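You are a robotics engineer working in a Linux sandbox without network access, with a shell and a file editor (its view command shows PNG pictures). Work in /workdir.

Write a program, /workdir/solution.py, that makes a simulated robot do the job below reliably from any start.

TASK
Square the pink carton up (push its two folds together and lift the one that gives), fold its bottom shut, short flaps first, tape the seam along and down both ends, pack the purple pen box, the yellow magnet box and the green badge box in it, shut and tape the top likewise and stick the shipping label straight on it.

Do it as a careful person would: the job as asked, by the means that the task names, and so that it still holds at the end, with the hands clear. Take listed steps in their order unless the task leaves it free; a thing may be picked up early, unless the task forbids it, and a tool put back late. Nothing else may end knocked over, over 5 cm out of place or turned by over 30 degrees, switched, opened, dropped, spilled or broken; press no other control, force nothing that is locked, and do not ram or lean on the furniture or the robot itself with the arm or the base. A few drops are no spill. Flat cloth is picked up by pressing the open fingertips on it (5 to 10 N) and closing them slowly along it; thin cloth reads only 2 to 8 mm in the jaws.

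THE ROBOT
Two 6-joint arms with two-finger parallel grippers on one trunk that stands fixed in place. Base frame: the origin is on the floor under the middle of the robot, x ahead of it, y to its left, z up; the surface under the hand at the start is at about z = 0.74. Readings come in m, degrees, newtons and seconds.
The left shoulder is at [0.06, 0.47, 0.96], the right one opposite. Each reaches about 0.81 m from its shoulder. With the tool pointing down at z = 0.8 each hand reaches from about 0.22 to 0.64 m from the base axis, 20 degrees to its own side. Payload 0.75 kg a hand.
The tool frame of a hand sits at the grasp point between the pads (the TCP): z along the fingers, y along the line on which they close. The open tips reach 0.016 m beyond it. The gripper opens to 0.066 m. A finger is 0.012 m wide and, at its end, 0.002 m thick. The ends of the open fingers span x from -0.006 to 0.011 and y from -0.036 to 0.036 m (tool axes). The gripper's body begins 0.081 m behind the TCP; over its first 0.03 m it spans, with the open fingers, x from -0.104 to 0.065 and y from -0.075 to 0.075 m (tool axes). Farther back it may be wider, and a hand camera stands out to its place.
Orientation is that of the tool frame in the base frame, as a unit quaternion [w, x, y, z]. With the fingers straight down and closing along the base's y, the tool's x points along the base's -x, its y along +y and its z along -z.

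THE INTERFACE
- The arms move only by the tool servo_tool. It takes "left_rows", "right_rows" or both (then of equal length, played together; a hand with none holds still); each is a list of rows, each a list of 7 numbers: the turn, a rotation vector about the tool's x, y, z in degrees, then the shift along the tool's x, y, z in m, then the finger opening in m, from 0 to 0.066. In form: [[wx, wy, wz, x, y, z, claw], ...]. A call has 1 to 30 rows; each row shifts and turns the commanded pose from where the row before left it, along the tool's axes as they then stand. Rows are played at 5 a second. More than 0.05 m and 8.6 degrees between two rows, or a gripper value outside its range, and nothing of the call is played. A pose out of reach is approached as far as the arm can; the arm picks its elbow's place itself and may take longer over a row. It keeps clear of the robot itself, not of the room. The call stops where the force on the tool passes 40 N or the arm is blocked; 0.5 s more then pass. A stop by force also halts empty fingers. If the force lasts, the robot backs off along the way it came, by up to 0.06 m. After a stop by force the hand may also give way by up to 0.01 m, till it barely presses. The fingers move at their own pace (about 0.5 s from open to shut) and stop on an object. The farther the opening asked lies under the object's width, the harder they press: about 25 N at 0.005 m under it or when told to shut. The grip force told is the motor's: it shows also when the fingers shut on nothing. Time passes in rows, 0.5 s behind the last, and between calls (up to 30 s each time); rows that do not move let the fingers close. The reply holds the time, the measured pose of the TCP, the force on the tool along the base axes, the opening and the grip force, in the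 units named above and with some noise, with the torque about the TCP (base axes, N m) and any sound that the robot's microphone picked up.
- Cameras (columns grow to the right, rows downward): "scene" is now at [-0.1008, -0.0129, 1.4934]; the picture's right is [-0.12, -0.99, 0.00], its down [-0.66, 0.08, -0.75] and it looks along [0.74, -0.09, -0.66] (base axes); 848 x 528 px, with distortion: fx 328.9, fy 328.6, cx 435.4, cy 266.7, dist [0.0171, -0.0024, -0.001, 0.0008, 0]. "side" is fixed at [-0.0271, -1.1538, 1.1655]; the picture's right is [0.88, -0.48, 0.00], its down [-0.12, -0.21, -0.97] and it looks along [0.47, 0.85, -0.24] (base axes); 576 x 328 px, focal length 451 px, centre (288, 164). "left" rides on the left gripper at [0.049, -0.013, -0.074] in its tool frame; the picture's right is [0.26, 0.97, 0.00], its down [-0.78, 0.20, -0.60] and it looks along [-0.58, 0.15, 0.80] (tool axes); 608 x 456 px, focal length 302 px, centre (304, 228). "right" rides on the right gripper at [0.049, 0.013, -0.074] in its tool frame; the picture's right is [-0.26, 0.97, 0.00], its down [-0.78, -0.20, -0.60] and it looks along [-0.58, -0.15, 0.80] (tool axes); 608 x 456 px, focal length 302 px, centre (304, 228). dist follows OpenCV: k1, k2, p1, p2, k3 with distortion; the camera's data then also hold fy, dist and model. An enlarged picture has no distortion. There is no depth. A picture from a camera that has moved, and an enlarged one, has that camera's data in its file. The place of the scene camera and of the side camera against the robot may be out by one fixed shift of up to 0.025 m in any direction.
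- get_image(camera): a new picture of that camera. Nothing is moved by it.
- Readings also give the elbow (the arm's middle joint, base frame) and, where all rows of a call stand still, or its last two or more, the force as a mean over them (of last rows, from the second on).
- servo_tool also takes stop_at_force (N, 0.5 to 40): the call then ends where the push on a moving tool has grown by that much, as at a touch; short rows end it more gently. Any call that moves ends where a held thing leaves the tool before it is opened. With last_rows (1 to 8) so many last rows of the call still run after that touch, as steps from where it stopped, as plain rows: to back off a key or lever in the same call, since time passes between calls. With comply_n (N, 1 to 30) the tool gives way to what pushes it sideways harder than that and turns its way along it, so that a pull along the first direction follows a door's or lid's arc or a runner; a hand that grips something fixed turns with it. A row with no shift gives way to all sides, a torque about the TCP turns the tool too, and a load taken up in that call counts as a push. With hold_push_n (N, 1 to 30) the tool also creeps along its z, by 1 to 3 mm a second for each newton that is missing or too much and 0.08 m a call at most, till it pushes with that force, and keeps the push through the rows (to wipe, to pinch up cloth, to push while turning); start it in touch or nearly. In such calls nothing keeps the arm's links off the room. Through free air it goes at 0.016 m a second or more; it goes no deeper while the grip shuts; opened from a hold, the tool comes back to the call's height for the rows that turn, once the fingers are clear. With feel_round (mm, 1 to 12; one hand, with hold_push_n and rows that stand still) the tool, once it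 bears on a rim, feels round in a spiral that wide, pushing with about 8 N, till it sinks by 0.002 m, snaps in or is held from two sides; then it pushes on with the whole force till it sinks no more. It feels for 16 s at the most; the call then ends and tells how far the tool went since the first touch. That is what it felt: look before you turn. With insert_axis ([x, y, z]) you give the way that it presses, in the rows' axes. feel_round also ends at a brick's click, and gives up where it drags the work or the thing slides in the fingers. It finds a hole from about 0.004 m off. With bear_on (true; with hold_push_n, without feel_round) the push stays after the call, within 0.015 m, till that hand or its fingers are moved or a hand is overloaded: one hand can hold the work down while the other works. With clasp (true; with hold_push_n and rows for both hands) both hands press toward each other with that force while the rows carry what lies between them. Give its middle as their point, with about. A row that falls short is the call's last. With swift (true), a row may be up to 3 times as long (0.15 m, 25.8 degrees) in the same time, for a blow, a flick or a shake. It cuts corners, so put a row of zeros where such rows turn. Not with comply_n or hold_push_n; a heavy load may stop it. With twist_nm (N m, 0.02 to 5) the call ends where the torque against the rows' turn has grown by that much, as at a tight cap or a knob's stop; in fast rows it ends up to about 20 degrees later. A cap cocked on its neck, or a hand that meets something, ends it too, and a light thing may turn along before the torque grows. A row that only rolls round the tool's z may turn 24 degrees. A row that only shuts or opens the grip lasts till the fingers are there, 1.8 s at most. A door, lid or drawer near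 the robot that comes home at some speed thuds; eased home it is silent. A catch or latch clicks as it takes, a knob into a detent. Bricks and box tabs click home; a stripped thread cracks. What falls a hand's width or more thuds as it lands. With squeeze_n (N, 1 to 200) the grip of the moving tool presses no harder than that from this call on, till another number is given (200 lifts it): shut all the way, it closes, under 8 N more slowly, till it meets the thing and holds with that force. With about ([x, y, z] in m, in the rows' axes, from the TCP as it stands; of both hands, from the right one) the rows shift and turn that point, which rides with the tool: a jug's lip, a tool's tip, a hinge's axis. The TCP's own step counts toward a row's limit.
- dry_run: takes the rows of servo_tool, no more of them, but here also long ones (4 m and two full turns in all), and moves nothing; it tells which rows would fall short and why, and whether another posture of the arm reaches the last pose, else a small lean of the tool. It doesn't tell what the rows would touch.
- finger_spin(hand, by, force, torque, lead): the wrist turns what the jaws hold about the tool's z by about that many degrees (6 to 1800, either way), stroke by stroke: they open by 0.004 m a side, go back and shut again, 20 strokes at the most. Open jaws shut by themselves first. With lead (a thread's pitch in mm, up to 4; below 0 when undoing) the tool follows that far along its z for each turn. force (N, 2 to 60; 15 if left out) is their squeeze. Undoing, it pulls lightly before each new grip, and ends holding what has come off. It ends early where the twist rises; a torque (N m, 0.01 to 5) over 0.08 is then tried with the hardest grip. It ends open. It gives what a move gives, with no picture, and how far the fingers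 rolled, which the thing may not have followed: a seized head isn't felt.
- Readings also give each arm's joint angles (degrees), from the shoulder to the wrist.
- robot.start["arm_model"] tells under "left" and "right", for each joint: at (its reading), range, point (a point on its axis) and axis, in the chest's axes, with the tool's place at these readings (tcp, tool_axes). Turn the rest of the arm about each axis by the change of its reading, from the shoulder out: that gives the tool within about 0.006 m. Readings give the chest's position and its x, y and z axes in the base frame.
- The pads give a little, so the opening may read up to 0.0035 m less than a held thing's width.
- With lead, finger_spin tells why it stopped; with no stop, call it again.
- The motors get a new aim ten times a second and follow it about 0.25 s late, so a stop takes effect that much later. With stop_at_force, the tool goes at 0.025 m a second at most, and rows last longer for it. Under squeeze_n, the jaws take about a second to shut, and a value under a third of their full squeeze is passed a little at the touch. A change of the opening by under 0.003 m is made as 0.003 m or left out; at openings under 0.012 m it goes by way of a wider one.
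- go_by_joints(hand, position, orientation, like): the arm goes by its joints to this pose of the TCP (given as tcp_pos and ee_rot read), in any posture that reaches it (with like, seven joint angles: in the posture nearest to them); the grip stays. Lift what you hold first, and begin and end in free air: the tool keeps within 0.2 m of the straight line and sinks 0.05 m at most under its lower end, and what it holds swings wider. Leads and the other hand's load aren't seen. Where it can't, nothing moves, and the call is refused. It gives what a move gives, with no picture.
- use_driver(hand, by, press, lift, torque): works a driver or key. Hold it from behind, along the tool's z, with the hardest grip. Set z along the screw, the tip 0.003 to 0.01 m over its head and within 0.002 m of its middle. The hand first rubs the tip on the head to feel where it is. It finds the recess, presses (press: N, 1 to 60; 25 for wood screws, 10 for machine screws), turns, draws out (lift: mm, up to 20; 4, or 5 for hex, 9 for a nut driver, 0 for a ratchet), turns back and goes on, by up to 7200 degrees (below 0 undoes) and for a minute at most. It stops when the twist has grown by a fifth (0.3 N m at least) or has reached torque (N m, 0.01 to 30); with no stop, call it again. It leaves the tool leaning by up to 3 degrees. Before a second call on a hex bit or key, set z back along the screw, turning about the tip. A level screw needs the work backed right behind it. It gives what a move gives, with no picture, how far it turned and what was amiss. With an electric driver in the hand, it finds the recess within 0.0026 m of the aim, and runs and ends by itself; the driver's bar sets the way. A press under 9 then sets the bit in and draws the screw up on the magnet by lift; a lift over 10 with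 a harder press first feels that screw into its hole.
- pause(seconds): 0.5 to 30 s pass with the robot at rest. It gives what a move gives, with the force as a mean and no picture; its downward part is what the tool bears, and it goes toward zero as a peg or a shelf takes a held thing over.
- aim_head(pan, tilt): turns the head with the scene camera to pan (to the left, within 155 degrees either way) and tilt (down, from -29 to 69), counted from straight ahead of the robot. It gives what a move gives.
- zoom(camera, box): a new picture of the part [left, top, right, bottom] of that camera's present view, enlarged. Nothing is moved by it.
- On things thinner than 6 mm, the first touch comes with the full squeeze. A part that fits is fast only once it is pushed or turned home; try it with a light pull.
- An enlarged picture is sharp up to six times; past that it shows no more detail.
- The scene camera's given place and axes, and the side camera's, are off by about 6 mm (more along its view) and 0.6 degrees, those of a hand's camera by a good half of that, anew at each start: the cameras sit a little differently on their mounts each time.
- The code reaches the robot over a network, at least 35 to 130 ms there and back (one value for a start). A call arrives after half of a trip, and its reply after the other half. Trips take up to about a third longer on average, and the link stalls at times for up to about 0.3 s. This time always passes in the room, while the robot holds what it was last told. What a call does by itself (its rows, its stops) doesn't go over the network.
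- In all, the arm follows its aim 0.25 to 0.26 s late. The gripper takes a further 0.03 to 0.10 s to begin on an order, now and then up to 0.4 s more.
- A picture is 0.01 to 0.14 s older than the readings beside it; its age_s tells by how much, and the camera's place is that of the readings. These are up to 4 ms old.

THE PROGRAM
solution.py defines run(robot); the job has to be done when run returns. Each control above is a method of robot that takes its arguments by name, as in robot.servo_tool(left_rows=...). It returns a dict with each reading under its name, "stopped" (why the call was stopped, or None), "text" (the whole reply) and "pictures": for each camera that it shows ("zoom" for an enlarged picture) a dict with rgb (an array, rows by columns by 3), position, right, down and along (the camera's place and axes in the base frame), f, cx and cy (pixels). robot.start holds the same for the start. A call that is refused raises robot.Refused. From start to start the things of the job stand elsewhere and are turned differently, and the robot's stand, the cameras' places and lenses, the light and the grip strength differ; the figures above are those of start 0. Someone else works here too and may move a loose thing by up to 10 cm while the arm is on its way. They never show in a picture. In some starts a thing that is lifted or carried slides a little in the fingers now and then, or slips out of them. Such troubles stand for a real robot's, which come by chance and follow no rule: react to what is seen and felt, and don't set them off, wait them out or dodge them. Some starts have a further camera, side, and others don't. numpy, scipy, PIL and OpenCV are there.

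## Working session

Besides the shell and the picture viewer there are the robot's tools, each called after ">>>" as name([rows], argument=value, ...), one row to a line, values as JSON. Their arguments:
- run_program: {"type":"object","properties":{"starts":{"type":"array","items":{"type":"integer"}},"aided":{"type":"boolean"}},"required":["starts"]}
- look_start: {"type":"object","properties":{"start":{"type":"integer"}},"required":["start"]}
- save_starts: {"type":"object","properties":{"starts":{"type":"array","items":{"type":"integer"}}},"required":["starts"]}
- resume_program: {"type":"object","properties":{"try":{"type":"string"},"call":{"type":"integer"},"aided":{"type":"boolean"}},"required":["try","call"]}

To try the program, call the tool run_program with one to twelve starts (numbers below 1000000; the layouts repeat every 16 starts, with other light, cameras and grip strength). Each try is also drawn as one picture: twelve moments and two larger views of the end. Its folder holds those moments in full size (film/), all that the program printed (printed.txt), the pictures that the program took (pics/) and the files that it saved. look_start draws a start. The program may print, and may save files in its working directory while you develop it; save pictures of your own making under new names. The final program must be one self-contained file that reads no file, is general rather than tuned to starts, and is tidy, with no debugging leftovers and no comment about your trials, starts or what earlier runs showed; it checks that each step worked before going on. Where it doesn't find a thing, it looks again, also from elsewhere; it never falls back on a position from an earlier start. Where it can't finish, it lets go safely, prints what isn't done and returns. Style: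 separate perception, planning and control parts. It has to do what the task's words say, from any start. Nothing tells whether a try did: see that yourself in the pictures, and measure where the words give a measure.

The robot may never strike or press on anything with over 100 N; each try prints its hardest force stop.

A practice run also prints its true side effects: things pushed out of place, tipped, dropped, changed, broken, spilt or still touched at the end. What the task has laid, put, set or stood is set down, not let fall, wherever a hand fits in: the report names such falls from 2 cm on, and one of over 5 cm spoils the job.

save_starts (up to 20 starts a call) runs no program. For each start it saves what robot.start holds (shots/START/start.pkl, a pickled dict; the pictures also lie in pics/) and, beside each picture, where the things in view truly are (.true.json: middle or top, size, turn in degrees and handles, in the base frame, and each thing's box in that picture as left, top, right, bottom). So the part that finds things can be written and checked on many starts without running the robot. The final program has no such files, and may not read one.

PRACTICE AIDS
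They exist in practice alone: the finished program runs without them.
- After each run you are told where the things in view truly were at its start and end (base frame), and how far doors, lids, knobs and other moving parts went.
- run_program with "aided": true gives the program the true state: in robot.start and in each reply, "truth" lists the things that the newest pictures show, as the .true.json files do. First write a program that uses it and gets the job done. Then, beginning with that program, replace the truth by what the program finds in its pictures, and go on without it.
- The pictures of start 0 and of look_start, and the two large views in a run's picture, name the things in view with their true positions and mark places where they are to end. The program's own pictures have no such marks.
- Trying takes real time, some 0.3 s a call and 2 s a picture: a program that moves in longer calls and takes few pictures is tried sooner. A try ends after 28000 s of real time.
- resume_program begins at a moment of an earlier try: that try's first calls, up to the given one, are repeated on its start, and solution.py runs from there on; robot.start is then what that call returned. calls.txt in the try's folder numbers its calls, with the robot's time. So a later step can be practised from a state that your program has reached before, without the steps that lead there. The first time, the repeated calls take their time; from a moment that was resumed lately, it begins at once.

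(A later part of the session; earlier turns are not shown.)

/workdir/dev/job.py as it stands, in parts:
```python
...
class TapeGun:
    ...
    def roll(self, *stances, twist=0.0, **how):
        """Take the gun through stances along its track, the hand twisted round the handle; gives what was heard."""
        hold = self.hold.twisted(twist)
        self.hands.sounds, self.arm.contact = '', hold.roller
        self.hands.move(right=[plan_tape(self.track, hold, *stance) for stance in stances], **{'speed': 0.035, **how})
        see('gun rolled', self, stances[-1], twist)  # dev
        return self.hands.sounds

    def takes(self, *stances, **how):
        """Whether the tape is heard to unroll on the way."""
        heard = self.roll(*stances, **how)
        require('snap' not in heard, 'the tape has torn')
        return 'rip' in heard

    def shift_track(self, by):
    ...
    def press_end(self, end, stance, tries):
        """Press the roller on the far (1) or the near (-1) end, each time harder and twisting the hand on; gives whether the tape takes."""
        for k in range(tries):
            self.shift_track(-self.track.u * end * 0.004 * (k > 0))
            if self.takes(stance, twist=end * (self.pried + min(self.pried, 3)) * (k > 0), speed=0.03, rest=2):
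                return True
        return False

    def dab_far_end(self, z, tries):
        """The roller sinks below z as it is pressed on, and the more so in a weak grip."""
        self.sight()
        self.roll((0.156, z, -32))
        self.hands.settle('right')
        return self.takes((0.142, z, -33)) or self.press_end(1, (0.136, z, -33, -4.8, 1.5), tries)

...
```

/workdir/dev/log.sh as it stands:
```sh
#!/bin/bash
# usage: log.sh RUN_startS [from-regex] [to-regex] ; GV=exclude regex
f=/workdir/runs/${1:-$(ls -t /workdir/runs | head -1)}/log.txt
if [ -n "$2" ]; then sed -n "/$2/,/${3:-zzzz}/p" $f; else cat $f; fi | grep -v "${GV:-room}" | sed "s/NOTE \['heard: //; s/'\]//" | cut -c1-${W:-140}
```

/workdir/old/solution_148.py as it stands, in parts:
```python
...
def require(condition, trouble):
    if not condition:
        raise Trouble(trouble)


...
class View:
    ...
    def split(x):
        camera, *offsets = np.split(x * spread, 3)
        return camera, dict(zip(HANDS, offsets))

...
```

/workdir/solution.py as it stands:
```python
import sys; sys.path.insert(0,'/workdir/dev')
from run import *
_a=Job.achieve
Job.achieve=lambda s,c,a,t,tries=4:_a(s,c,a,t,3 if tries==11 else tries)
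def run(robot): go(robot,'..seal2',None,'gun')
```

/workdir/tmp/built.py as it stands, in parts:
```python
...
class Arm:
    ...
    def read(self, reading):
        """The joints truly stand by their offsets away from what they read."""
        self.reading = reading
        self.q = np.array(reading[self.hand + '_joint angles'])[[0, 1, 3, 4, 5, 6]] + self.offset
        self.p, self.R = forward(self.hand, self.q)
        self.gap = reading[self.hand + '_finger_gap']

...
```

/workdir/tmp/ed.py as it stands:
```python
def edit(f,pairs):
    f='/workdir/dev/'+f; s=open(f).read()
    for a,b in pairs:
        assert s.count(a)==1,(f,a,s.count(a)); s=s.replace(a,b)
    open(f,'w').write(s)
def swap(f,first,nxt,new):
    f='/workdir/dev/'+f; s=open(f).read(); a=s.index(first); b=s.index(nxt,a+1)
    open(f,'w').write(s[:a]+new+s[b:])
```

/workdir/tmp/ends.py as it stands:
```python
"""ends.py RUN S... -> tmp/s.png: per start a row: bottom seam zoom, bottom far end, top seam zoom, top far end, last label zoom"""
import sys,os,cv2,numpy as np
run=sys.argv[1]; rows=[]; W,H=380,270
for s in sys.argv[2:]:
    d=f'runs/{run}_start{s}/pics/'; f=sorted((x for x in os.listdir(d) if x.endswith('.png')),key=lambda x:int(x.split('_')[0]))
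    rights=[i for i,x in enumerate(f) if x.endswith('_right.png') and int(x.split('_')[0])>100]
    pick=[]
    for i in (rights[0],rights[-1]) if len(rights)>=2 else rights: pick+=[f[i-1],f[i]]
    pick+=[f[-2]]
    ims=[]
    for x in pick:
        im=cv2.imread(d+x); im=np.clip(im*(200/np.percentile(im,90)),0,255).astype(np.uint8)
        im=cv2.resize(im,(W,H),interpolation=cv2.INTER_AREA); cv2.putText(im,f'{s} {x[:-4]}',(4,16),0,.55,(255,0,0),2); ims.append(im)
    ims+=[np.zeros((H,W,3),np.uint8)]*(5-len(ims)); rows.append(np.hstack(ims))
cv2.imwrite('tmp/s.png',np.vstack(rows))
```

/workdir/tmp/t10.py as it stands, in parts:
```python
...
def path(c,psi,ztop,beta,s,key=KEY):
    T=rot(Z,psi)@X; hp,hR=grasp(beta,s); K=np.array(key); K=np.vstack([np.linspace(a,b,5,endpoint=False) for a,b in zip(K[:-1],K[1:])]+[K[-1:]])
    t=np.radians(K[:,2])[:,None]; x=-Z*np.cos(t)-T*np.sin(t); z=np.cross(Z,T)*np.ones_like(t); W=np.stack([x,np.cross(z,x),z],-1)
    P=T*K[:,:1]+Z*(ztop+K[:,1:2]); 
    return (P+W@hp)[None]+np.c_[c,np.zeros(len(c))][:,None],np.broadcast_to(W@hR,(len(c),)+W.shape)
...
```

```bash
cd /workdir; GV='room\|gun misfit\|bear' W=200 dev/log.sh 149_start131 'MARK long ' 'MARK seal' | head -24; echo ------; GV='room\|gun misfit\|bear' W=200 dev/log.sh 149_start132 'MARK long2' | head -40
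```

```text
MARK long call 223 t 351
   gun gripped   R [ 446 -540  749] miss [ 0 -1  0] F [0 0 3] gap 22.5 call 230
   roll (0.162,-0.03,-15.0) tw0 miss [-1  3  3] track [ 0 -5  0] F [-3 -3 -3] gap 21.8 25N call 233 true [165   9 -32] tilt -14 roll -3 mv [0 2]
   held [-1.  3. 14.] 0.2
   roll (0.156,-0.03,-32.0) tw0 miss [-1  2  5] track [ 0 -5  0] F [-5 -2 -4] gap 21.7 26N call 236 true [155   1 -29] tilt -32 roll -1 mv [0 2]
   roll (0.142,-0.03,-33.0) tw0 miss [ 1 -1 -8] track [ 0 -5  0] F [ 5  2 -5] gap 21.7 25N call 239 true [142  -3 -42] tilt -34 roll 0 mv [0 2]
   NOTE rip
   roll (0.136,-0.03,-33.0,-4.8,1.5) tw0 miss [-10   4 -10] track [ 0 -5  0] F [ 9  2 -5] gap 23.4 25N call 241 true [136   4 -56] tilt -29 roll 1 mv [-1  3]
   roll (0.156,-0.008,-20.0) tw0 miss [ 0  0 -8] track [ 0 -5  0] F [ 5  3 -4] gap 21.8 25N call 243 true [161   5 -26] tilt -19 roll -2 mv [0 3]
   held [-1.  3. 15.] 0.2
   roll (0.156,-0.008,-32.0) tw0 miss [-1  0  1] track [ 0 -5  0] F [-5 -3 -4] gap 21.8 25N call 246 true [158  -4 -17] tilt -30 roll 0 mv [0 3]
   roll (0.142,-0.008,-33.0) tw0 miss [  2  -1 -10] track [ 0 -5  0] F [ 6  4 -5] gap 21.8 25N call 249 true [145  -4 -27] tilt -32 roll 0 mv [0 3]
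   NOTE rip
   roll (0.136,-0.008,-33.0,-4.8,1.5) tw0 miss [-12   3 -13] track [ 0 -5  0] F [ 7  2 -5] gap 23.7 25N call 251 true [135   4 -41] tilt -29 roll 1 mv [-2  2]
   roll (0.134,0.03,-5.0) tw0 miss [ 1  0 -8] track [0 0 0] F [ 4  3 -4] gap 21.7 24N call 253 true [144   9   8] tilt -3 roll -2 mv [0 3]
   roll (0.11,0.028,9.606,-0.5,0.0,0.0) tw0 miss [-2  2 -6] track [0 0 0] F [ 2  2 -3] gap 21.7 25N call 255 true [117  13  10] tilt 11 roll -3 mv [0 3]
   held [ 0.  3. 18.] 0.18
   NOTE rip
   roll (0.102,0.012,15.606,-0.5,6.0,0.0) tw0 miss [5 2 8] track [0 0 0] F [3 3 6] gap 21.8 25N call 258 true [116   2  10] tilt 19 roll -1 mv [0 3]
   NOTE rip
   roll (0.065,0.012,21.212,0.0,5.6) tw0 miss [ 8 -1 -1] track [1 0 8] F [1 2 3] gap 21.7 25N call 261 true [85  0 11] tilt 25 roll 0 mv [0 2]
   NOTE rip
   roll (0.03,0.012,26.429,0.0,5.6) tw0 miss [ 6 -1  0] track [1 0 8] F [3 3 4] gap 21.8 25N call 263 true [46  1 10] tilt 29 roll -0 mv [0 2]
   NOTE rip
------
MARK long2 call 455 t 773
   gun gripped   R [ 447 -533  749] miss [ 1 -1  0] F [0 0 5] gap 23.0 call 462
   roll (0.162,-0.034,-15.0) tw0 miss [ 2  2 11] track [ 5 -5  0] F [-3 -3  1] gap 22.4 32N call 465 true [136 -35 -91] tilt -18 roll 10 mv [-2 -1]
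   held [-5. -3. 93.] 0.37
   gun laid      R [ 359 -547  756] miss [0 3 2] F [ 1  4 17] gap 21.8 call 475
Setback: the tape gun has slid in the fingers
     true setback call 479 [ 391 -106  792] hd 154 e [ 0.01  0.   -1.  ] th 90 ft:54 lt:96
   call 482   carton [0.039] [ 387. -105.] [-25.  90. 101.  56.  85.  89.]
     true  [ 391 -106  792] hd 154 e [ 0.01  0.   -1.  ] th 90 ft:54 lt:96
   tape 00000000000000000032344344360000100000000000000000000000
   call 484   carton [0.033] [ 385. -105.] [-25.  90.  56.  54.  85.  88.]
     true  [ 391 -106  792] hd 154 e [ 0.01  0.   -1.  ] th 90 ft:54 lt:96
   call 486   carton [0.032] [ 385. -105.] [-25.  90.  57.  54.  85.  88.]
     true  [ 391 -106  792] hd 154 e [ 0.01  0.   -1.  ] th 90 ft:54 lt:96
MARK work3 call 486 t 827
   first flap    L [307 -43 848] miss [-6 -3  0] F [-3  4  9] gap 13.8 call 493
   first flap    R [ 359 -124  860] miss [ 4 -1 12] F [-10 -12  28] gap 39.0 call 493
   call 494   carton [0.039] [392. -94.] [-27.  90.  82.  88.  85.  88.]
     true  [395 -94 792] hd 152 e [ 0. -0. -1.] th 88 bb:90 bt:90 fb:90 ft:70 lb:90 lt:96 rb:90 rt:90
   second flap   L [400 -64 847] miss [-1  2 -2] F [1 0 8] gap 40.3 call 496
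   second flap   R [ 356 -121  846] miss [ 1  1 -2] F [2 4 7] gap 39.8 call 496
   call 498   carton [0.025] [392. -93.] [-29.  90.  92.  88.  85.  89.]
     true  [395 -94 792] hd 150 e [ 0. -0. -1.] th 88 bb:90 bt:90 fb:90 ft:90 lb:90 lt:96 rb:90 rt:90
   straddle      L [326 -55 848] miss [ 0  1 -3] F [-1  1 12] gap 65.9 call 503
   call 504   carton [0.038] [391. -92.] [-30.  90.  94.  90.  85.  88.]
     true  [395 -94 792] hd 150 e [ 0. -0. -1.] th 88 bb:90 bt:90 fb:90 ft:90 lb:90 lt:96 rb:90 rt:90
MARK long3 call 504 t 876
   gun gripped   R [ 451 -532  749] miss [ 0 -1 -1] F [0 0 3] gap 22.7 call 511
   roll (0.162,-0.034,-15.0) tw0 miss [0 2 1] track [ 5 -5  0] F [-3 -2 -3] gap 21.8 33N call 514 true [168   6 -30] tilt -13 roll -3 mv [5 1]
   held [-2.  3. 11.] 0.24
   roll (0.156,-0.034,-32.0) tw0 miss [1 2 2] track [ 5 -5  0] F [-3 -3 -3] gap 21.8 33N call 517 true [163  -5 -29] tilt -31 roll -1 mv [5 1]
   roll (0.142,-0.034,-33.0) tw0 miss [-1  1 -6] track [ 5 -5  0] F [ 4  2 -6] gap 21.8 32N call 520 true [145  -5 -37] tilt -33 roll -0 mv [5 1]
   NOTE rip
   roll (0.136,-0.034,-33.0,-4.8,1.5) tw0 miss [ -3  -1 -10] track [ 5 -5  0] F [10  3 -6] gap 22.2 33N call 522 true [136  -4 -38] tilt -33 roll -0 mv [3 0]
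   roll (0.156,-0.012,-20.0) tw0 miss [-2 -1 -8] track [ 5 -5  0] F [ 4  2 -6] gap 21.9 33N call 524 true [166  -6 -21] tilt -18 roll -0 mv [3 0]
   held [-1. -0. 11.] 0.25
   roll (0.156,-0.012,-32.0) tw0 miss [-1  0  1] track [ 5 -5  0] F [-3 -2 -4] gap 21.8 34N call 527 true [163  -5 -11] tilt -30 roll -1 mv [3 0]
   roll (0.142,-0.012,-33.0) tw0 miss [-2 -1 -7] track [ 5 -5  0] F [ 4  3 -6] gap 21.8 33N call 530 true [147  -5 -18] tilt -32 roll -0 mv [3 0]
   NOTE rip
   roll (0.136,-0.012,-33.0,-4.8,1.5) tw0 miss [ -3   1 -10] track [ 5 -5  0] F [10  3 -5] gap 22.2 33N call 532 true [134  -4 -16] tilt -33 roll 0 mv [2 0]
```

```bash
cd /workdir; cat > tmp/e1.py <<'E'
import sys; sys.path.insert(0,'tmp')
from ed import *
edit('job.py',[('''    def takes(self, *stances, **how):
        """Whether the tape is heard to unroll on the way."""
        heard = self.roll(*stances, **how)
        require('snap' not in heard, 'the tape has torn')
        return 'rip' in heard
''','''    def takes(self, *stances, beginning=False, **how):
        """Whether the tape is heard to unroll on the way; at the strip's beginning it may tear and take anew."""
        *torn, heard = self.roll(*stances, **how).split('snap')
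        require(beginning or not torn, 'the tape has torn')
        return 'rip' in heard
'''),
('''if self.takes(stance, twist=end''','''if self.takes(stance, beginning=end > 0, twist=end'''),
('''return self.takes((0.142, z, -33)) or''','''return self.takes((0.142, z, -33), beginning=True) or''')])
E
python3 tmp/e1.py; python3 dev/build.py; python3 tmp/unused.py solution.py; diff old/solution_148.py solution.py; python3 tmp/ends.py 148 121 122 123 124; python3 tmp/labflat.py 148 121 122 123 124 125 126 127 128 129 130 132; python3 tmp/ends.py 148 121 126 129 132
```

```text
2131 lines
unused __getitem__
unused run
attr stored only {'__doc__'}
undefined set()
long lines 3 154
825a826,832
> def plan_box_lift(box, pitch, roll, height):
>     """Straight up from among the other things, and on to a height, slanting toward the shoulder as much as the arm needs."""
>     straight, inward = min(height, 0.09), unit((shoulder('left') - box.middle) * [1, 1, 0])
>     low, high = (plan_box_grip(box, pitch, roll, above) for above in (straight, height))
>     return roomiest('left', ([low, lifted(high, inward * slant * (height - straight))] for slant in (0, 0.3, 0.6, 1)))
> 
> 
1523,1526c1530,1533
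<     def takes(self, *stances, **how):
<         """Whether the tape is heard to unroll on the way."""
<         heard = self.roll(*stances, **how)
<         require('snap' not in heard, 'the tape has torn')
---
>     def takes(self, *stances, beginning=False, **how):
>         """Whether the tape is heard to unroll on the way; at the strip's beginning it may tear and take anew."""
>         *torn, heard = self.roll(*stances, **how).split('snap')
>         require(beginning or not torn, 'the tape has torn')
1541c1548
<             if self.takes(stance, twist=end * (self.pried + min(self.pried, 3)) * (k > 0), speed=0.03, rest=2):
---
>             if self.takes(stance, beginning=end > 0, twist=end * (self.pried + min(self.pried, 3)) * (k > 0), speed=0.03, rest=2):
1550c1557
<         return self.takes((0.142, z, -33)) or self.press_end(1, (0.136, z, -33, -4.8, 1.5), tries)
---
>         return self.takes((0.142, z, -33), beginning=True) or self.press_end(1, (0.136, z, -33, -4.8, 1.5), tries)
1744c1751
<         hands.move(left=[plan_box_grip(spot, pitch, roll, above) for above in (height, 0.012)], turn=60)
---
>         hands.move(left=plan_box_lift(spot, pitch, roll, height)[::-1] + [plan_box_grip(spot, pitch, roll, 0.012)], turn=60)
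2050c2057
<                 hands.move(left=[plan_box_grip(box, pitch, roll, 0.21)] + ways[:2], turn=50)
---
>                 hands.move(left=plan_box_lift(box, pitch, roll, 0.21) + ways[:2], turn=50)
121 595_zoom.png 112.1 shade near 1.03 far 1.02 left [1.01, 1.03, 1.02, 0.99, 0.97]
122 589_zoom.png 112.1 shade near 1.01 far 1.03 left [1.01, 1.01, 1.0, 1.01, 1.01]
123 593_zoom.png 112.2 shade near 1.02 far 1.02 left [0.99, 1.02, 1.0, 0.99, 0.99]
124 601_zoom.png 114.7 shade near 1.00 far 1.00 left [1.0, 1.02, 1.0, 1.0, 0.99]
125 599_zoom.png 113.9 shade near 1.00 far 1.00 left [1.0, 1.0, 0.99, 1.0, 1.0]
126 642_zoom.png 113.9 shade near 0.98 far 0.99 left [1.01, 1.01, 1.0, 1.0, 1.0]
127 597_zoom.png 110.7 shade near 0.98 far 1.03 left [1.01, 1.0, 1.02, 1.01, 1.02]
128 603_zoom.png 112.1 shade near 1.02 far 1.01 left [0.99, 0.99, 1.0, 1.01, 0.99]
129 597_zoom.png 113.1 shade near 0.97 far 1.00 left [1.01, 0.99, 1.01, 1.01, 1.0]
130 601_zoom.png 114.2 shade near 1.00 far 1.02 left [1.02, 1.01, 1.01, 0.99, 1.03]
132 691_zoom.png 112.7 shade near 0.98 far 1.02 left [1.06, 1.0, 0.98, 0.99, 1.0]
```

View /workdir/tmp/s.png

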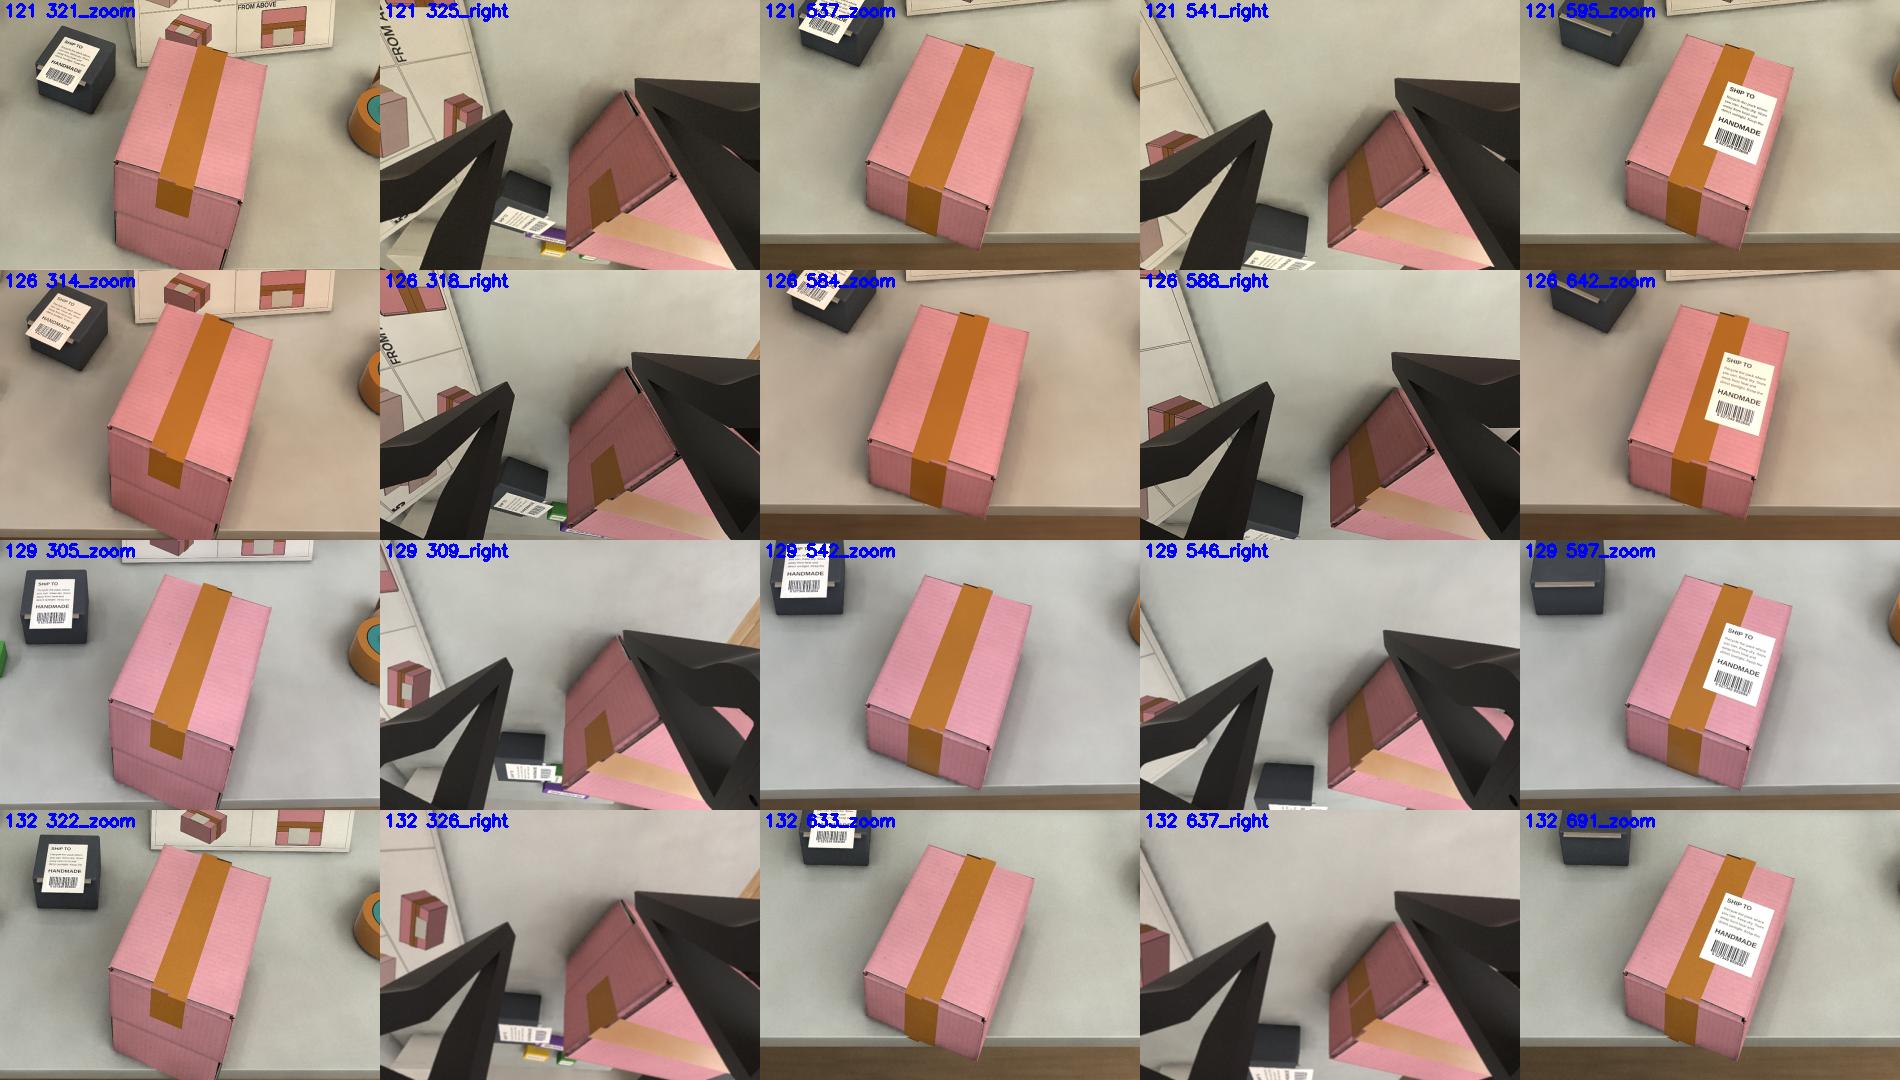

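```bash
cd /workdir; cp solution.py old/solution_150.py; python3 -c "import ast;ast.parse(open('solution.py').read())"; grep -n "open(\|pickle\|# dev\|/workdir" solution.py
```

```text
(no output)
```

>>> run_program(starts=[131,133,134,135,136,137,138,139,140,141,142,143])

```text
start 131: the program ran to its end; ended at 965 s after 536 calls; force stops 0; side effects: none; picture: runs/150_start131/film.png
truly, at the start (base frame, m): pink carton middle [0.503, -0.128, 0.742], turned -87.0 degrees; purple pen box middle [0.416, 0.164, 0.755], turned -177.0 degrees; pink carton inside top [0.458, -0.13, 0.828], turned -87.0 degrees; yellow magnet box middle [0.366, 0.046, 0.756], turned -11.0 degrees; green badge box middle [0.477, 0.062, 0.758], turned -46.0 degrees; shipping label middle [0.653, 0.085, 0.815], turned -119.0 degrees; pink carton back bottom flap middle [0.417, -0.302, 0.752], turned to 0.0 degrees (shut 90.0, open 0.0); pink carton front bottom flap middle [0.409, -0.132, 0.742], turned to 0.0 degrees (shut 90.0, open 0.0); pink carton left bottom flap middle [0.411, -0.097, 0.749], turned to 0.0 degrees (shut 90.0, open 0.0); pink carton back wall middle [0.511, -0.297, 0.752], turned to 178.0 degrees (shut 90.0, open 0.0); pink carton left wall middle [0.501, -0.093, 0.749], turned to 2.0 degrees (shut 90.0, open 0.0); pink carton back top flap middle [0.605, -0.293, 0.752], turned to 0.0 degrees (shut 90.0, open 0.0); pink carton front top flap middle [0.597, -0.123, 0.742], turned to 0.0 degrees (shut 90.0, open 0.0); pink carton left top flap middle [0.591, -0.088, 0.749], turned to 0.0 degrees (shut 90.0, open 0.0); teal tape gun middle [0.494, -0.516, 0.769], turned 10.0 degrees
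truly, at the end (base frame, m): pink carton middle [0.366, -0.184, 0.792], turned 158.0 degrees; purple pen box middle [0.352, -0.122, 0.762], turned 157.0 degrees; pink carton inside top [0.398, -0.104, 0.748], turned 158.0 degrees; yellow magnet box middle [0.355, -0.048, 0.763], turned -23.0 degrees; green badge box middle [0.43, -0.077, 0.764], turned -22.0 degrees; shipping label middle [0.382, -0.14, 0.845], turned -112.0 degrees; teal tape gun middle [0.493, -0.509, 0.769], turned 9.0 degrees; pink carton front top flap middle [0.382, -0.144, 0.843], turned to 90.3 degrees (shut 90.0, open 0.0); pink carton left top flap middle [0.468, -0.133, 0.834], turned to 97.0 degrees (shut 90.0, open 0.0)
truly, parts that move: pink carton back bottom flap turns from 90 (shut) to 0 (open) degrees: 0 at the start, -40.7 to 90.5 on the way, 90 at the end; pink carton front bottom flap turns from 90 (shut) to 0 (open) degrees: 0 at the start, -37.6 to 90.3 on the way, 90 at the end; pink carton left bottom flap turns from 90 (shut) to 0 (open) degrees: 0 at the start, 0 to 148.4 on the way, 89.7 at the end; pink carton back wall turns from 90 (shut) to 0 (open) degrees: 178 at the start, 45 to 178 on the way, 92.3 at the end; pink carton left wall turns from 90 (shut) to 0 (open) degrees: 2 at the start, 2 to 135 on the way, 87.7 at the end; pink carton back top flap turns from 90 (shut) to 0 (open) degrees: 0 at the start, -47.9 to 90.3 on the way, 90.2 at the end; pink carton front top flap turns from 90 (shut) to 0 (open) degrees: 0 at the start, -41.4 to 90.4 on the way, 90.3 at the end; pink carton left top flap turns from 90 (shut) to 0 (open) degrees: 0 at the start, 0 to 158.9 on the way, 97 at the end
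The carton is packed, taped and labelled.

start 133: the program ran to its end; ended at 1020 s after 574 calls; force stops 0; side effects: none; picture: runs/150_start133/film.png
truly, at the start (base frame, m): pink carton middle [0.401, -0.122, 0.742], turned -82.0 degrees; purple pen box middle [0.436, 0.176, 0.755], turned -10.0 degrees; pink carton inside top [0.357, -0.128, 0.828], turned -82.0 degrees; yellow magnet box middle [0.483, 0.081, 0.756], turned -35.0 degrees; green badge box middle [0.449, 0.291, 0.758], turned 64.0 degrees; shipping label middle [0.629, 0.096, 0.815], turned -72.0 degrees; pink carton left bottom flap middle [0.307, -0.1, 0.749], turned to 0.0 degrees (shut 90.0, open 0.0); pink carton left wall middle [0.396, -0.087, 0.749], turned to 2.0 degrees (shut 90.0, open 0.0); pink carton front bottom flap middle [0.308, -0.135, 0.742], turned to 0.0 degrees (shut 90.0, open 0.0); pink carton left top flap middle [0.485, -0.074, 0.749], turned to 0.0 degrees (shut 90.0, open 0.0); pink carton front top flap middle [0.494, -0.108, 0.742], turned to 0.0 degrees (shut 90.0, open 0.0); pink carton back bottom flap middle [0.332, -0.303, 0.752], turned to 0.0 degrees (shut 90.0, open 0.0); pink carton back wall middle [0.425, -0.29, 0.752], turned to 178.0 degrees (shut 90.0, open 0.0); pink carton back top flap middle [0.518, -0.276, 0.752], turned to 0.0 degrees (shut 90.0, open 0.0); label feeder middle [0.654, 0.104, 0.777], turned -72.0 degrees
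truly, at the end (base frame, m): pink carton middle [0.362, -0.191, 0.792], turned 155.0 degrees; purple pen box middle [0.354, -0.131, 0.762], turned -26.0 degrees; pink carton inside top [0.398, -0.112, 0.748], turned 155.0 degrees; yellow magnet box middle [0.364, -0.056, 0.763], turned -24.0 degrees; green badge box middle [0.431, -0.085, 0.764], turned 155.0 degrees; shipping label middle [0.383, -0.147, 0.845], turned -115.0 degrees; teal tape gun middle [0.497, -0.51, 0.769], turned 9.0 degrees; pink carton front top flap middle [0.38, -0.152, 0.843], turned to 90.3 degrees (shut 90.0, open 0.0); pink carton left top flap middle [0.466, -0.145, 0.834], turned to 97.1 degrees (shut 90.0, open 0.0)
truly, parts that move: pink carton left bottom flap turns from 90 (shut) to 0 (open) degrees: 0 at the start, 0 to 147.1 on the way, 89.7 at the end; pink carton left wall turns from 90 (shut) to 0 (open) degrees: 2 at the start, 2 to 135 on the way, 87.7 at the end; pink carton front bottom flap turns from 90 (shut) to 0 (open) degrees: 0 at the start, -38.6 to 90.4 on the way, 90 at the end; pink carton left top flap turns from 90 (shut) to 0 (open) degrees: 0 at the start, 0 to 159 on the way, 97.1 at the end; pink carton front top flap turns from 90 (shut) to 0 (open) degrees: 0 at the start, -43.7 to 90.4 on the way, 90.3 at the end; pink carton back bottom flap turns from 90 (shut) to 0 (open) degrees: 0 at the start, -37.2 to 90.4 on the way, 90 at the end; pink carton back wall turns from 90 (shut) to 0 (open) degrees: 178 at the start, 45 to 178 on the way, 92.3 at the end; pink carton back top flap turns from 90 (shut) to 0 (open) degrees: 0 at the start, -45.5 to 90.3 on the way, 90.2 at the end
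Setback: the fingers have missed the green box
Setback: stopped in row 7 (left hand): the held thing left the tool; the commanded pose is now the measured one
The carton is packed, taped and labelled.

start 134: the program ran to its end; ended at 1011 s after 538 calls; force stops 0; side effects: none; picture: runs/150_start134/film.png
truly, at the start (base frame, m): pink carton middle [0.434, -0.126, 0.742], turned -59.0 degrees; purple pen box middle [0.445, 0.173, 0.755], turned -1.0 degrees; pink carton inside top [0.395, -0.148, 0.828], turned -59.0 degrees; yellow magnet box middle [0.475, 0.267, 0.756], turned -1.0 degrees; green badge box middle [0.362, 0.057, 0.758], turned -71.0 degrees; shipping label middle [0.613, 0.137, 0.815], turned -75.0 degrees; pink carton left bottom flap middle [0.339, -0.142, 0.749], turned to 0.0 degrees (shut 90.0, open 0.0); pink carton front bottom flap middle [0.353, -0.174, 0.742], turned to 0.0 degrees (shut 90.0, open 0.0); pink carton left wall middle [0.416, -0.095, 0.749], turned to 2.0 degrees (shut 90.0, open 0.0); pink carton left top flap middle [0.493, -0.049, 0.749], turned to 0.0 degrees (shut 90.0, open 0.0); pink carton front top flap middle [0.514, -0.078, 0.742], turned to 0.0 degrees (shut 90.0, open 0.0); pink carton back bottom flap middle [0.44, -0.32, 0.752], turned to 0.0 degrees (shut 90.0, open 0.0); pink carton back wall middle [0.521, -0.272, 0.752], turned to 178.0 degrees (shut 90.0, open 0.0); pink carton right bottom flap middle [0.462, -0.348, 0.745], turned to -0.0 degrees (shut 90.0, open 0.0); label feeder middle [0.638, 0.144, 0.777], turned -75.0 degrees; pink carton right wall middle [0.539, -0.302, 0.745], turned to 2.0 degrees (shut 90.0, open 0.0)
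truly, at the end (base frame, m): pink carton middle [0.372, -0.19, 0.792], turned 158.0 degrees; purple pen box middle [0.36, -0.129, 0.762], turned -22.0 degrees; pink carton inside top [0.404, -0.109, 0.748], turned 158.0 degrees; yellow magnet box middle [0.367, -0.054, 0.763], turned -22.0 degrees; green badge box middle [0.44, -0.083, 0.764], turned -20.0 degrees; shipping label middle [0.39, -0.143, 0.845], turned -111.0 degrees; teal tape gun middle [0.5, -0.517, 0.769], turned 9.0 degrees; pink carton front top flap middle [0.388, -0.149, 0.843], turned to 90.3 degrees (shut 90.0, open 0.0); pink carton left top flap middle [0.476, -0.138, 0.834], turned to 96.7 degrees (shut 90.0, open 0.0)
truly, parts that move: pink carton left bottom flap turns from 90 (shut) to 0 (open) degrees: 0 at the start, 0 to 151.3 on the way, 89.7 at the end; pink carton front bottom flap turns from 90 (shut) to 0 (open) degrees: 0 at the start, -39.1 to 90.5 on the way, 90 at the end; pink carton left wall turns from 90 (shut) to 0 (open) degrees: 2 at the start, 2 to 135 on the way, 88.6 at the end; pink carton left top flap turns from 90 (shut) to 0 (open) degrees: 0 at the start, 0 to 158.6 on the way, 96.7 at the end; pink carton front top flap turns from 90 (shut) to 0 (open) degrees: 0 at the start, -41.4 to 90.5 on the way, 90.3 at the end; pink carton back bottom flap turns from 90 (shut) to 0 (open) degrees: 0 at the start, -37.4 to 90.5 on the way, 90 at the end; pink carton back wall turns from 90 (shut) to 0 (open) degrees: 178 at the start, 45 to 178 on the way, 91.4 at the end; pink carton right bottom flap turns from 90 (shut) to 0 (open) degrees: -0 at the start, -0 to 158.8 on the way, 89.7 at the end
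The carton is packed, taped and labelled.

start 135: the program ran to its end; ended at 1314 s after 661 calls; force stops 0; side effects: none; picture: runs/150_start135/film.png
truly, at the start (base frame, m): pink carton middle [0.409, -0.148, 0.742], turned -80.0 degrees; purple pen box middle [0.479, 0.257, 0.755], turned -38.0 degrees; pink carton inside top [0.365, -0.156, 0.828], turned -80.0 degrees; yellow magnet box middle [0.356, 0.043, 0.756], turned -151.0 degrees; green badge box middle [0.513, 0.071, 0.758], turned 86.0 degrees; shipping label middle [0.626, 0.142, 0.815], turned -78.0 degrees; pink carton left bottom flap middle [0.314, -0.13, 0.749], turned to 0.0 degrees (shut 90.0, open 0.0); pink carton front bottom flap middle [0.317, -0.165, 0.742], turned to 0.0 degrees (shut 90.0, open 0.0); pink carton left wall middle [0.403, -0.114, 0.749], turned to 2.0 degrees (shut 90.0, open 0.0); pink carton back bottom flap middle [0.347, -0.332, 0.752], turned to 0.0 degrees (shut 90.0, open 0.0); pink carton back wall middle [0.439, -0.315, 0.752], turned to 178.0 degrees (shut 90.0, open 0.0); pink carton left top flap middle [0.491, -0.098, 0.749], turned to 0.0 degrees (shut 90.0, open 0.0); pink carton front top flap middle [0.501, -0.132, 0.742], turned to 0.0 degrees (shut 90.0, open 0.0); pink carton right bottom flap middle [0.357, -0.366, 0.745], turned to -0.0 degrees (shut 90.0, open 0.0); pink carton right wall middle [0.446, -0.35, 0.745], turned to 2.0 degrees (shut 90.0, open 0.0); pink carton back top flap middle [0.532, -0.299, 0.752], turned to 0.0 degrees (shut 90.0, open 0.0)
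truly, at the end (base frame, m): pink carton middle [0.372, -0.165, 0.792], turned 165.0 degrees; purple pen box middle [0.354, -0.101, 0.762], turned -12.0 degrees; pink carton inside top [0.394, -0.081, 0.748], turned 165.0 degrees; yellow magnet box middle [0.358, -0.029, 0.763], turned 163.0 degrees; green badge box middle [0.434, -0.042, 0.764], turned 165.0 degrees; shipping label middle [0.383, -0.114, 0.845], turned -106.0 degrees; teal tape gun middle [0.487, -0.518, 0.769], turned 9.0 degrees; pink carton front top flap middle [0.383, -0.123, 0.843], turned to 90.3 degrees (shut 90.0, open 0.0)
truly, parts that move: pink carton left bottom flap turns from 90 (shut) to 0 (open) degrees: 0 at the start, 0 to 158.7 on the way, 89.7 at the end; pink carton front bottom flap turns from 90 (shut) to 0 (open) degrees: 0 at the start, -39.2 to 90.4 on the way, 90 at the end; pink carton left wall turns from 90 (shut) to 0 (open) degrees: 2 at the start, 2 to 135 on the way, 90 at the end; pink carton back bottom flap turns from 90 (shut) to 0 (open) degrees: 0 at the start, -43.6 to 90.5 on the way, 90 at the end; pink carton back wall turns from 90 (shut) to 0 (open) degrees: 178 at the start, 45 to 178 on the way, 90 at the end; pink carton left top flap turns from 90 (shut) to 0 (open) degrees: 0 at the start, 0 to 158.8 on the way, 96.9 at the end; pink carton front top flap turns from 90 (shut) to 0 (open) degrees: 0 at the start, -44.6 to 90.7 on the way, 90.3 at the end; pink carton right bottom flap turns from 90 (shut) to 0 (open) degrees: -0 at the start, -0 to 159.2 on the way, 89.7 at the end
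Setback: the right flap has jammed
Setback: the right flap has jammed
The carton is packed, taped and labelled.

start 136: the program ran to its end; ended at 972 s after 539 calls; force stops 0; side effects: none; picture: runs/150_start136/film.png
truly, at the start (base frame, m): pink carton middle [0.447, -0.132, 0.742], turned -60.0 degrees; purple pen box middle [0.394, 0.109, 0.755], turned -106.0 degrees; pink carton inside top [0.408, -0.154, 0.828], turned -60.0 degrees; yellow magnet box middle [0.588, 0.238, 0.756], turned 145.0 degrees; green badge box middle [0.549, 0.103, 0.758], turned 163.0 degrees; shipping label middle [0.643, 0.091, 0.815], turned -87.0 degrees; pink carton left bottom flap middle [0.351, -0.146, 0.749], turned to 0.0 degrees (shut 90.0, open 0.0); pink carton front bottom flap middle [0.366, -0.179, 0.742], turned to 0.0 degrees (shut 90.0, open 0.0); pink carton left wall middle [0.429, -0.101, 0.749], turned to 2.0 degrees (shut 90.0, open 0.0); pink carton back bottom flap middle [0.451, -0.326, 0.752], turned to 0.0 degrees (shut 90.0, open 0.0); pink carton left top flap middle [0.507, -0.056, 0.749], turned to 0.0 degrees (shut 90.0, open 0.0); pink carton front top flap middle [0.528, -0.084, 0.742], turned to 0.0 degrees (shut 90.0, open 0.0); pink carton back wall middle [0.532, -0.278, 0.752], turned to 178.0 degrees (shut 90.0, open 0.0); pink carton right bottom flap middle [0.472, -0.354, 0.745], turned to -0.0 degrees (shut 90.0, open 0.0); pink carton back top flap middle [0.613, -0.231, 0.752], turned to 0.0 degrees (shut 90.0, open 0.0); label feeder middle [0.669, 0.092, 0.777], turned -87.0 degrees
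truly, at the end (base frame, m): pink carton middle [0.365, -0.185, 0.792], turned 157.0 degrees; purple pen box middle [0.357, -0.129, 0.762], turned -24.0 degrees; pink carton inside top [0.399, -0.106, 0.748], turned 157.0 degrees; yellow magnet box middle [0.363, -0.049, 0.763], turned 157.0 degrees; green badge box middle [0.434, -0.079, 0.764], turned 157.0 degrees; shipping label middle [0.384, -0.141, 0.845], turned -113.0 degrees; teal tape gun middle [0.491, -0.515, 0.769], turned 10.0 degrees; pink carton front top flap middle [0.382, -0.146, 0.843], turned to 90.3 degrees (shut 90.0, open 0.0); pink carton left top flap middle [0.468, -0.137, 0.834], turned to 96.8 degrees (shut 90.0, open 0.0)
truly, parts that move: pink carton left bottom flap turns from 90 (shut) to 0 (open) degrees: 0 at the start, 0 to 149.5 on the way, 89.7 at the end; pink carton front bottom flap turns from 90 (shut) to 0 (open) degrees: 0 at the start, -38.3 to 90.3 on the way, 90 at the end; pink carton left wall turns from 90 (shut) to 0 (open) degrees: 2 at the start, 2 to 135 on the way, 87.7 at the end; pink carton back bottom flap turns from 90 (shut) to 0 (open) degrees: 0 at the start, -38.6 to 90.4 on the way, 90 at the end; pink carton left top flap turns from 90 (shut) to 0 (open) degrees: 0 at the start, 0 to 158.6 on the way, 96.8 at the end; pink carton front top flap turns from 90 (shut) to 0 (open) degrees: 0 at the start, -41.9 to 90.4 on the way, 90.3 at the end; pink carton back wall turns from 90 (shut) to 0 (open) degrees: 178 at the start, 45 to 178 on the way, 92.3 at the end; pink carton right bottom flap turns from 90 (shut) to 0 (open) degrees: -0 at the start, -0 to 159.4 on the way, 89.7 at the end
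The carton is packed, taped and labelled.

start 137: the program ran to its end; ended at 982 s after 544 calls; force stops 0; side effects: none; picture: runs/150_start137/film.png
truly, at the start (base frame, m): pink carton middle [0.47, -0.13, 0.742], turned -101.0 degrees; purple pen box middle [0.525, 0.25, 0.755], turned 92.0 degrees; pink carton inside top [0.427, -0.122, 0.828], turned -101.0 degrees; yellow magnet box middle [0.37, 0.09, 0.756], turned -6.0 degrees; green badge box middle [0.396, 0.209, 0.758], turned -87.0 degrees; shipping label middle [0.618, 0.085, 0.815], turned -115.0 degrees; pink carton front bottom flap middle [0.378, -0.112, 0.742], turned to 0.0 degrees (shut 90.0, open 0.0); pink carton left bottom flap middle [0.389, -0.078, 0.749], turned to 0.0 degrees (shut 90.0, open 0.0); pink carton back bottom flap middle [0.345, -0.279, 0.752], turned to 0.0 degrees (shut 90.0, open 0.0); pink carton left wall middle [0.477, -0.096, 0.749], turned to 2.0 degrees (shut 90.0, open 0.0); pink carton right bottom flap middle [0.342, -0.314, 0.745], turned to -0.0 degrees (shut 90.0, open 0.0); pink carton back wall middle [0.438, -0.297, 0.752], turned to 178.0 degrees (shut 90.0, open 0.0); pink carton left top flap middle [0.565, -0.113, 0.749], turned to 0.0 degrees (shut 90.0, open 0.0); pink carton front top flap middle [0.562, -0.148, 0.742], turned to 0.0 degrees (shut 90.0, open 0.0); pink carton back top flap middle [0.53, -0.315, 0.752], turned to 0.0 degrees (shut 90.0, open 0.0); label feeder middle [0.642, 0.074, 0.777], turned -115.0 degrees
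truly, at the end (base frame, m): pink carton middle [0.364, -0.187, 0.792], turned 157.0 degrees; purple pen box middle [0.347, -0.13, 0.762], turned 156.0 degrees; pink carton inside top [0.398, -0.107, 0.748], turned 157.0 degrees; yellow magnet box middle [0.356, -0.051, 0.763], turned -22.0 degrees; green badge box middle [0.429, -0.08, 0.764], turned -25.0 degrees; shipping label middle [0.377, -0.14, 0.845], turned -113.0 degrees; teal tape gun middle [0.495, -0.508, 0.769], turned 11.0 degrees; pink carton front top flap middle [0.381, -0.147, 0.843], turned to 90.2 degrees (shut 90.0, open 0.0); pink carton left top flap middle [0.467, -0.138, 0.834], turned to 96.8 degrees (shut 90.0, open 0.0)
truly, parts that move: pink carton front bottom flap turns from 90 (shut) to 0 (open) degrees: 0 at the start, -36.9 to 90.3 on the way, 90 at the end; pink carton left bottom flap turns from 90 (shut) to 0 (open) degrees: 0 at the start, 0 to 149 on the way, 89.7 at the end; pink carton back bottom flap turns from 90 (shut) to 0 (open) degrees: 0 at the start, -39.7 to 90.4 on the way, 90 at the end; pink carton left wall turns from 90 (shut) to 0 (open) degrees: 2 at the start, 2 to 135 on the way, 87.8 at the end; pink carton right bottom flap turns from 90 (shut) to 0 (open) degrees: -0 at the start, -0 to 158.8 on the way, 89.7 at the end; pink carton back wall turns from 90 (shut) to 0 (open) degrees: 178 at the start, 45 to 178 on the way, 92.2 at the end; pink carton left top flap turns from 90 (shut) to 0 (open) degrees: 0 at the start, 0 to 158.4 on the way, 96.8 at the end; pink carton front top flap turns from 90 (shut) to 0 (open) degrees: 0 at the start, -42.6 to 90.4 on the way, 90.2 at the end
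The carton is packed, taped and labelled.

start 138: the program ran to its end; ended at 968 s after 525 calls; force stops 0; side effects: none; picture: runs/150_start138/film.png
truly, at the start (base frame, m): pink carton middle [0.475, -0.117, 0.742], turned -93.0 degrees; purple pen box middle [0.463, 0.152, 0.755], turned -2.0 degrees; pink carton inside top [0.431, -0.114, 0.828], turned -93.0 degrees; yellow magnet box middle [0.415, 0.081, 0.756], turned -1.0 degrees; green badge box middle [0.445, 0.248, 0.758], turned -98.0 degrees; shipping label middle [0.624, 0.174, 0.815], turned -111.0 degrees; pink carton front bottom flap middle [0.382, -0.112, 0.742], turned to 0.0 degrees (shut 90.0, open 0.0); pink carton left bottom flap middle [0.387, -0.077, 0.749], turned to 0.0 degrees (shut 90.0, open 0.0); pink carton back bottom flap middle [0.373, -0.282, 0.752], turned to 0.0 degrees (shut 90.0, open 0.0); pink carton left wall middle [0.477, -0.082, 0.749], turned to 2.0 degrees (shut 90.0, open 0.0); pink carton right bottom flap middle [0.375, -0.317, 0.745], turned to -0.0 degrees (shut 90.0, open 0.0); pink carton back wall middle [0.467, -0.286, 0.752], turned to 178.0 degrees (shut 90.0, open 0.0); pink carton right wall middle [0.465, -0.322, 0.745], turned to 2.0 degrees (shut 90.0, open 0.0); pink carton left top flap middle [0.567, -0.086, 0.749], turned to 0.0 degrees (shut 90.0, open 0.0); pink carton front top flap middle [0.569, -0.121, 0.742], turned to 0.0 degrees (shut 90.0, open 0.0); label feeder middle [0.648, 0.165, 0.777], turned -111.0 degrees
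truly, at the end (base frame, m): pink carton middle [0.371, -0.18, 0.792], turned 160.0 degrees; purple pen box middle [0.35, -0.125, 0.762], turned -20.0 degrees; pink carton inside top [0.401, -0.099, 0.748], turned 160.0 degrees; yellow magnet box middle [0.358, -0.045, 0.763], turned -19.0 degrees; green badge box middle [0.431, -0.071, 0.764], turned -20.0 degrees; shipping label middle [0.38, -0.135, 0.845], turned -111.0 degrees; teal tape gun middle [0.486, -0.514, 0.769], turned 10.0 degrees; pink carton front top flap middle [0.386, -0.139, 0.843], turned to 90.3 degrees (shut 90.0, open 0.0)
truly, parts that move: pink carton front bottom flap turns from 90 (shut) to 0 (open) degrees: 0 at the start, -37.1 to 90.3 on the way, 90 at the end; pink carton left bottom flap turns from 90 (shut) to 0 (open) degrees: 0 at the start, 0 to 146.7 on the way, 89.7 at the end; pink carton back bottom flap turns from 90 (shut) to 0 (open) degrees: 0 at the start, -41.2 to 90.4 on the way, 90 at the end; pink carton left wall turns from 90 (shut) to 0 (open) degrees: 2 at the start, 2 to 135 on the way, 87.7 at the end; pink carton right bottom flap turns from 90 (shut) to 0 (open) degrees: -0 at the start, -0 to 158.7 on the way, 89.7 at the end; pink carton back wall turns from 90 (shut) to 0 (open) degrees: 178 at the start, 45 to 178 on the way, 92.3 at the end; pink carton right wall turns from 90 (shut) to 0 (open) degrees: 2 at the start, 2 to 135 on the way, 87.7 at the end; pink carton left top flap turns from 90 (shut) to 0 (open) degrees: 0 at the start, 0 to 158.2 on the way, 96.5 at the end
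The carton is packed, taped and labelled.

start 139: the program ran to its end; ended at 1261 s after 675 calls; force stops 0; side effects: none; picture: runs/150_start139/film.png
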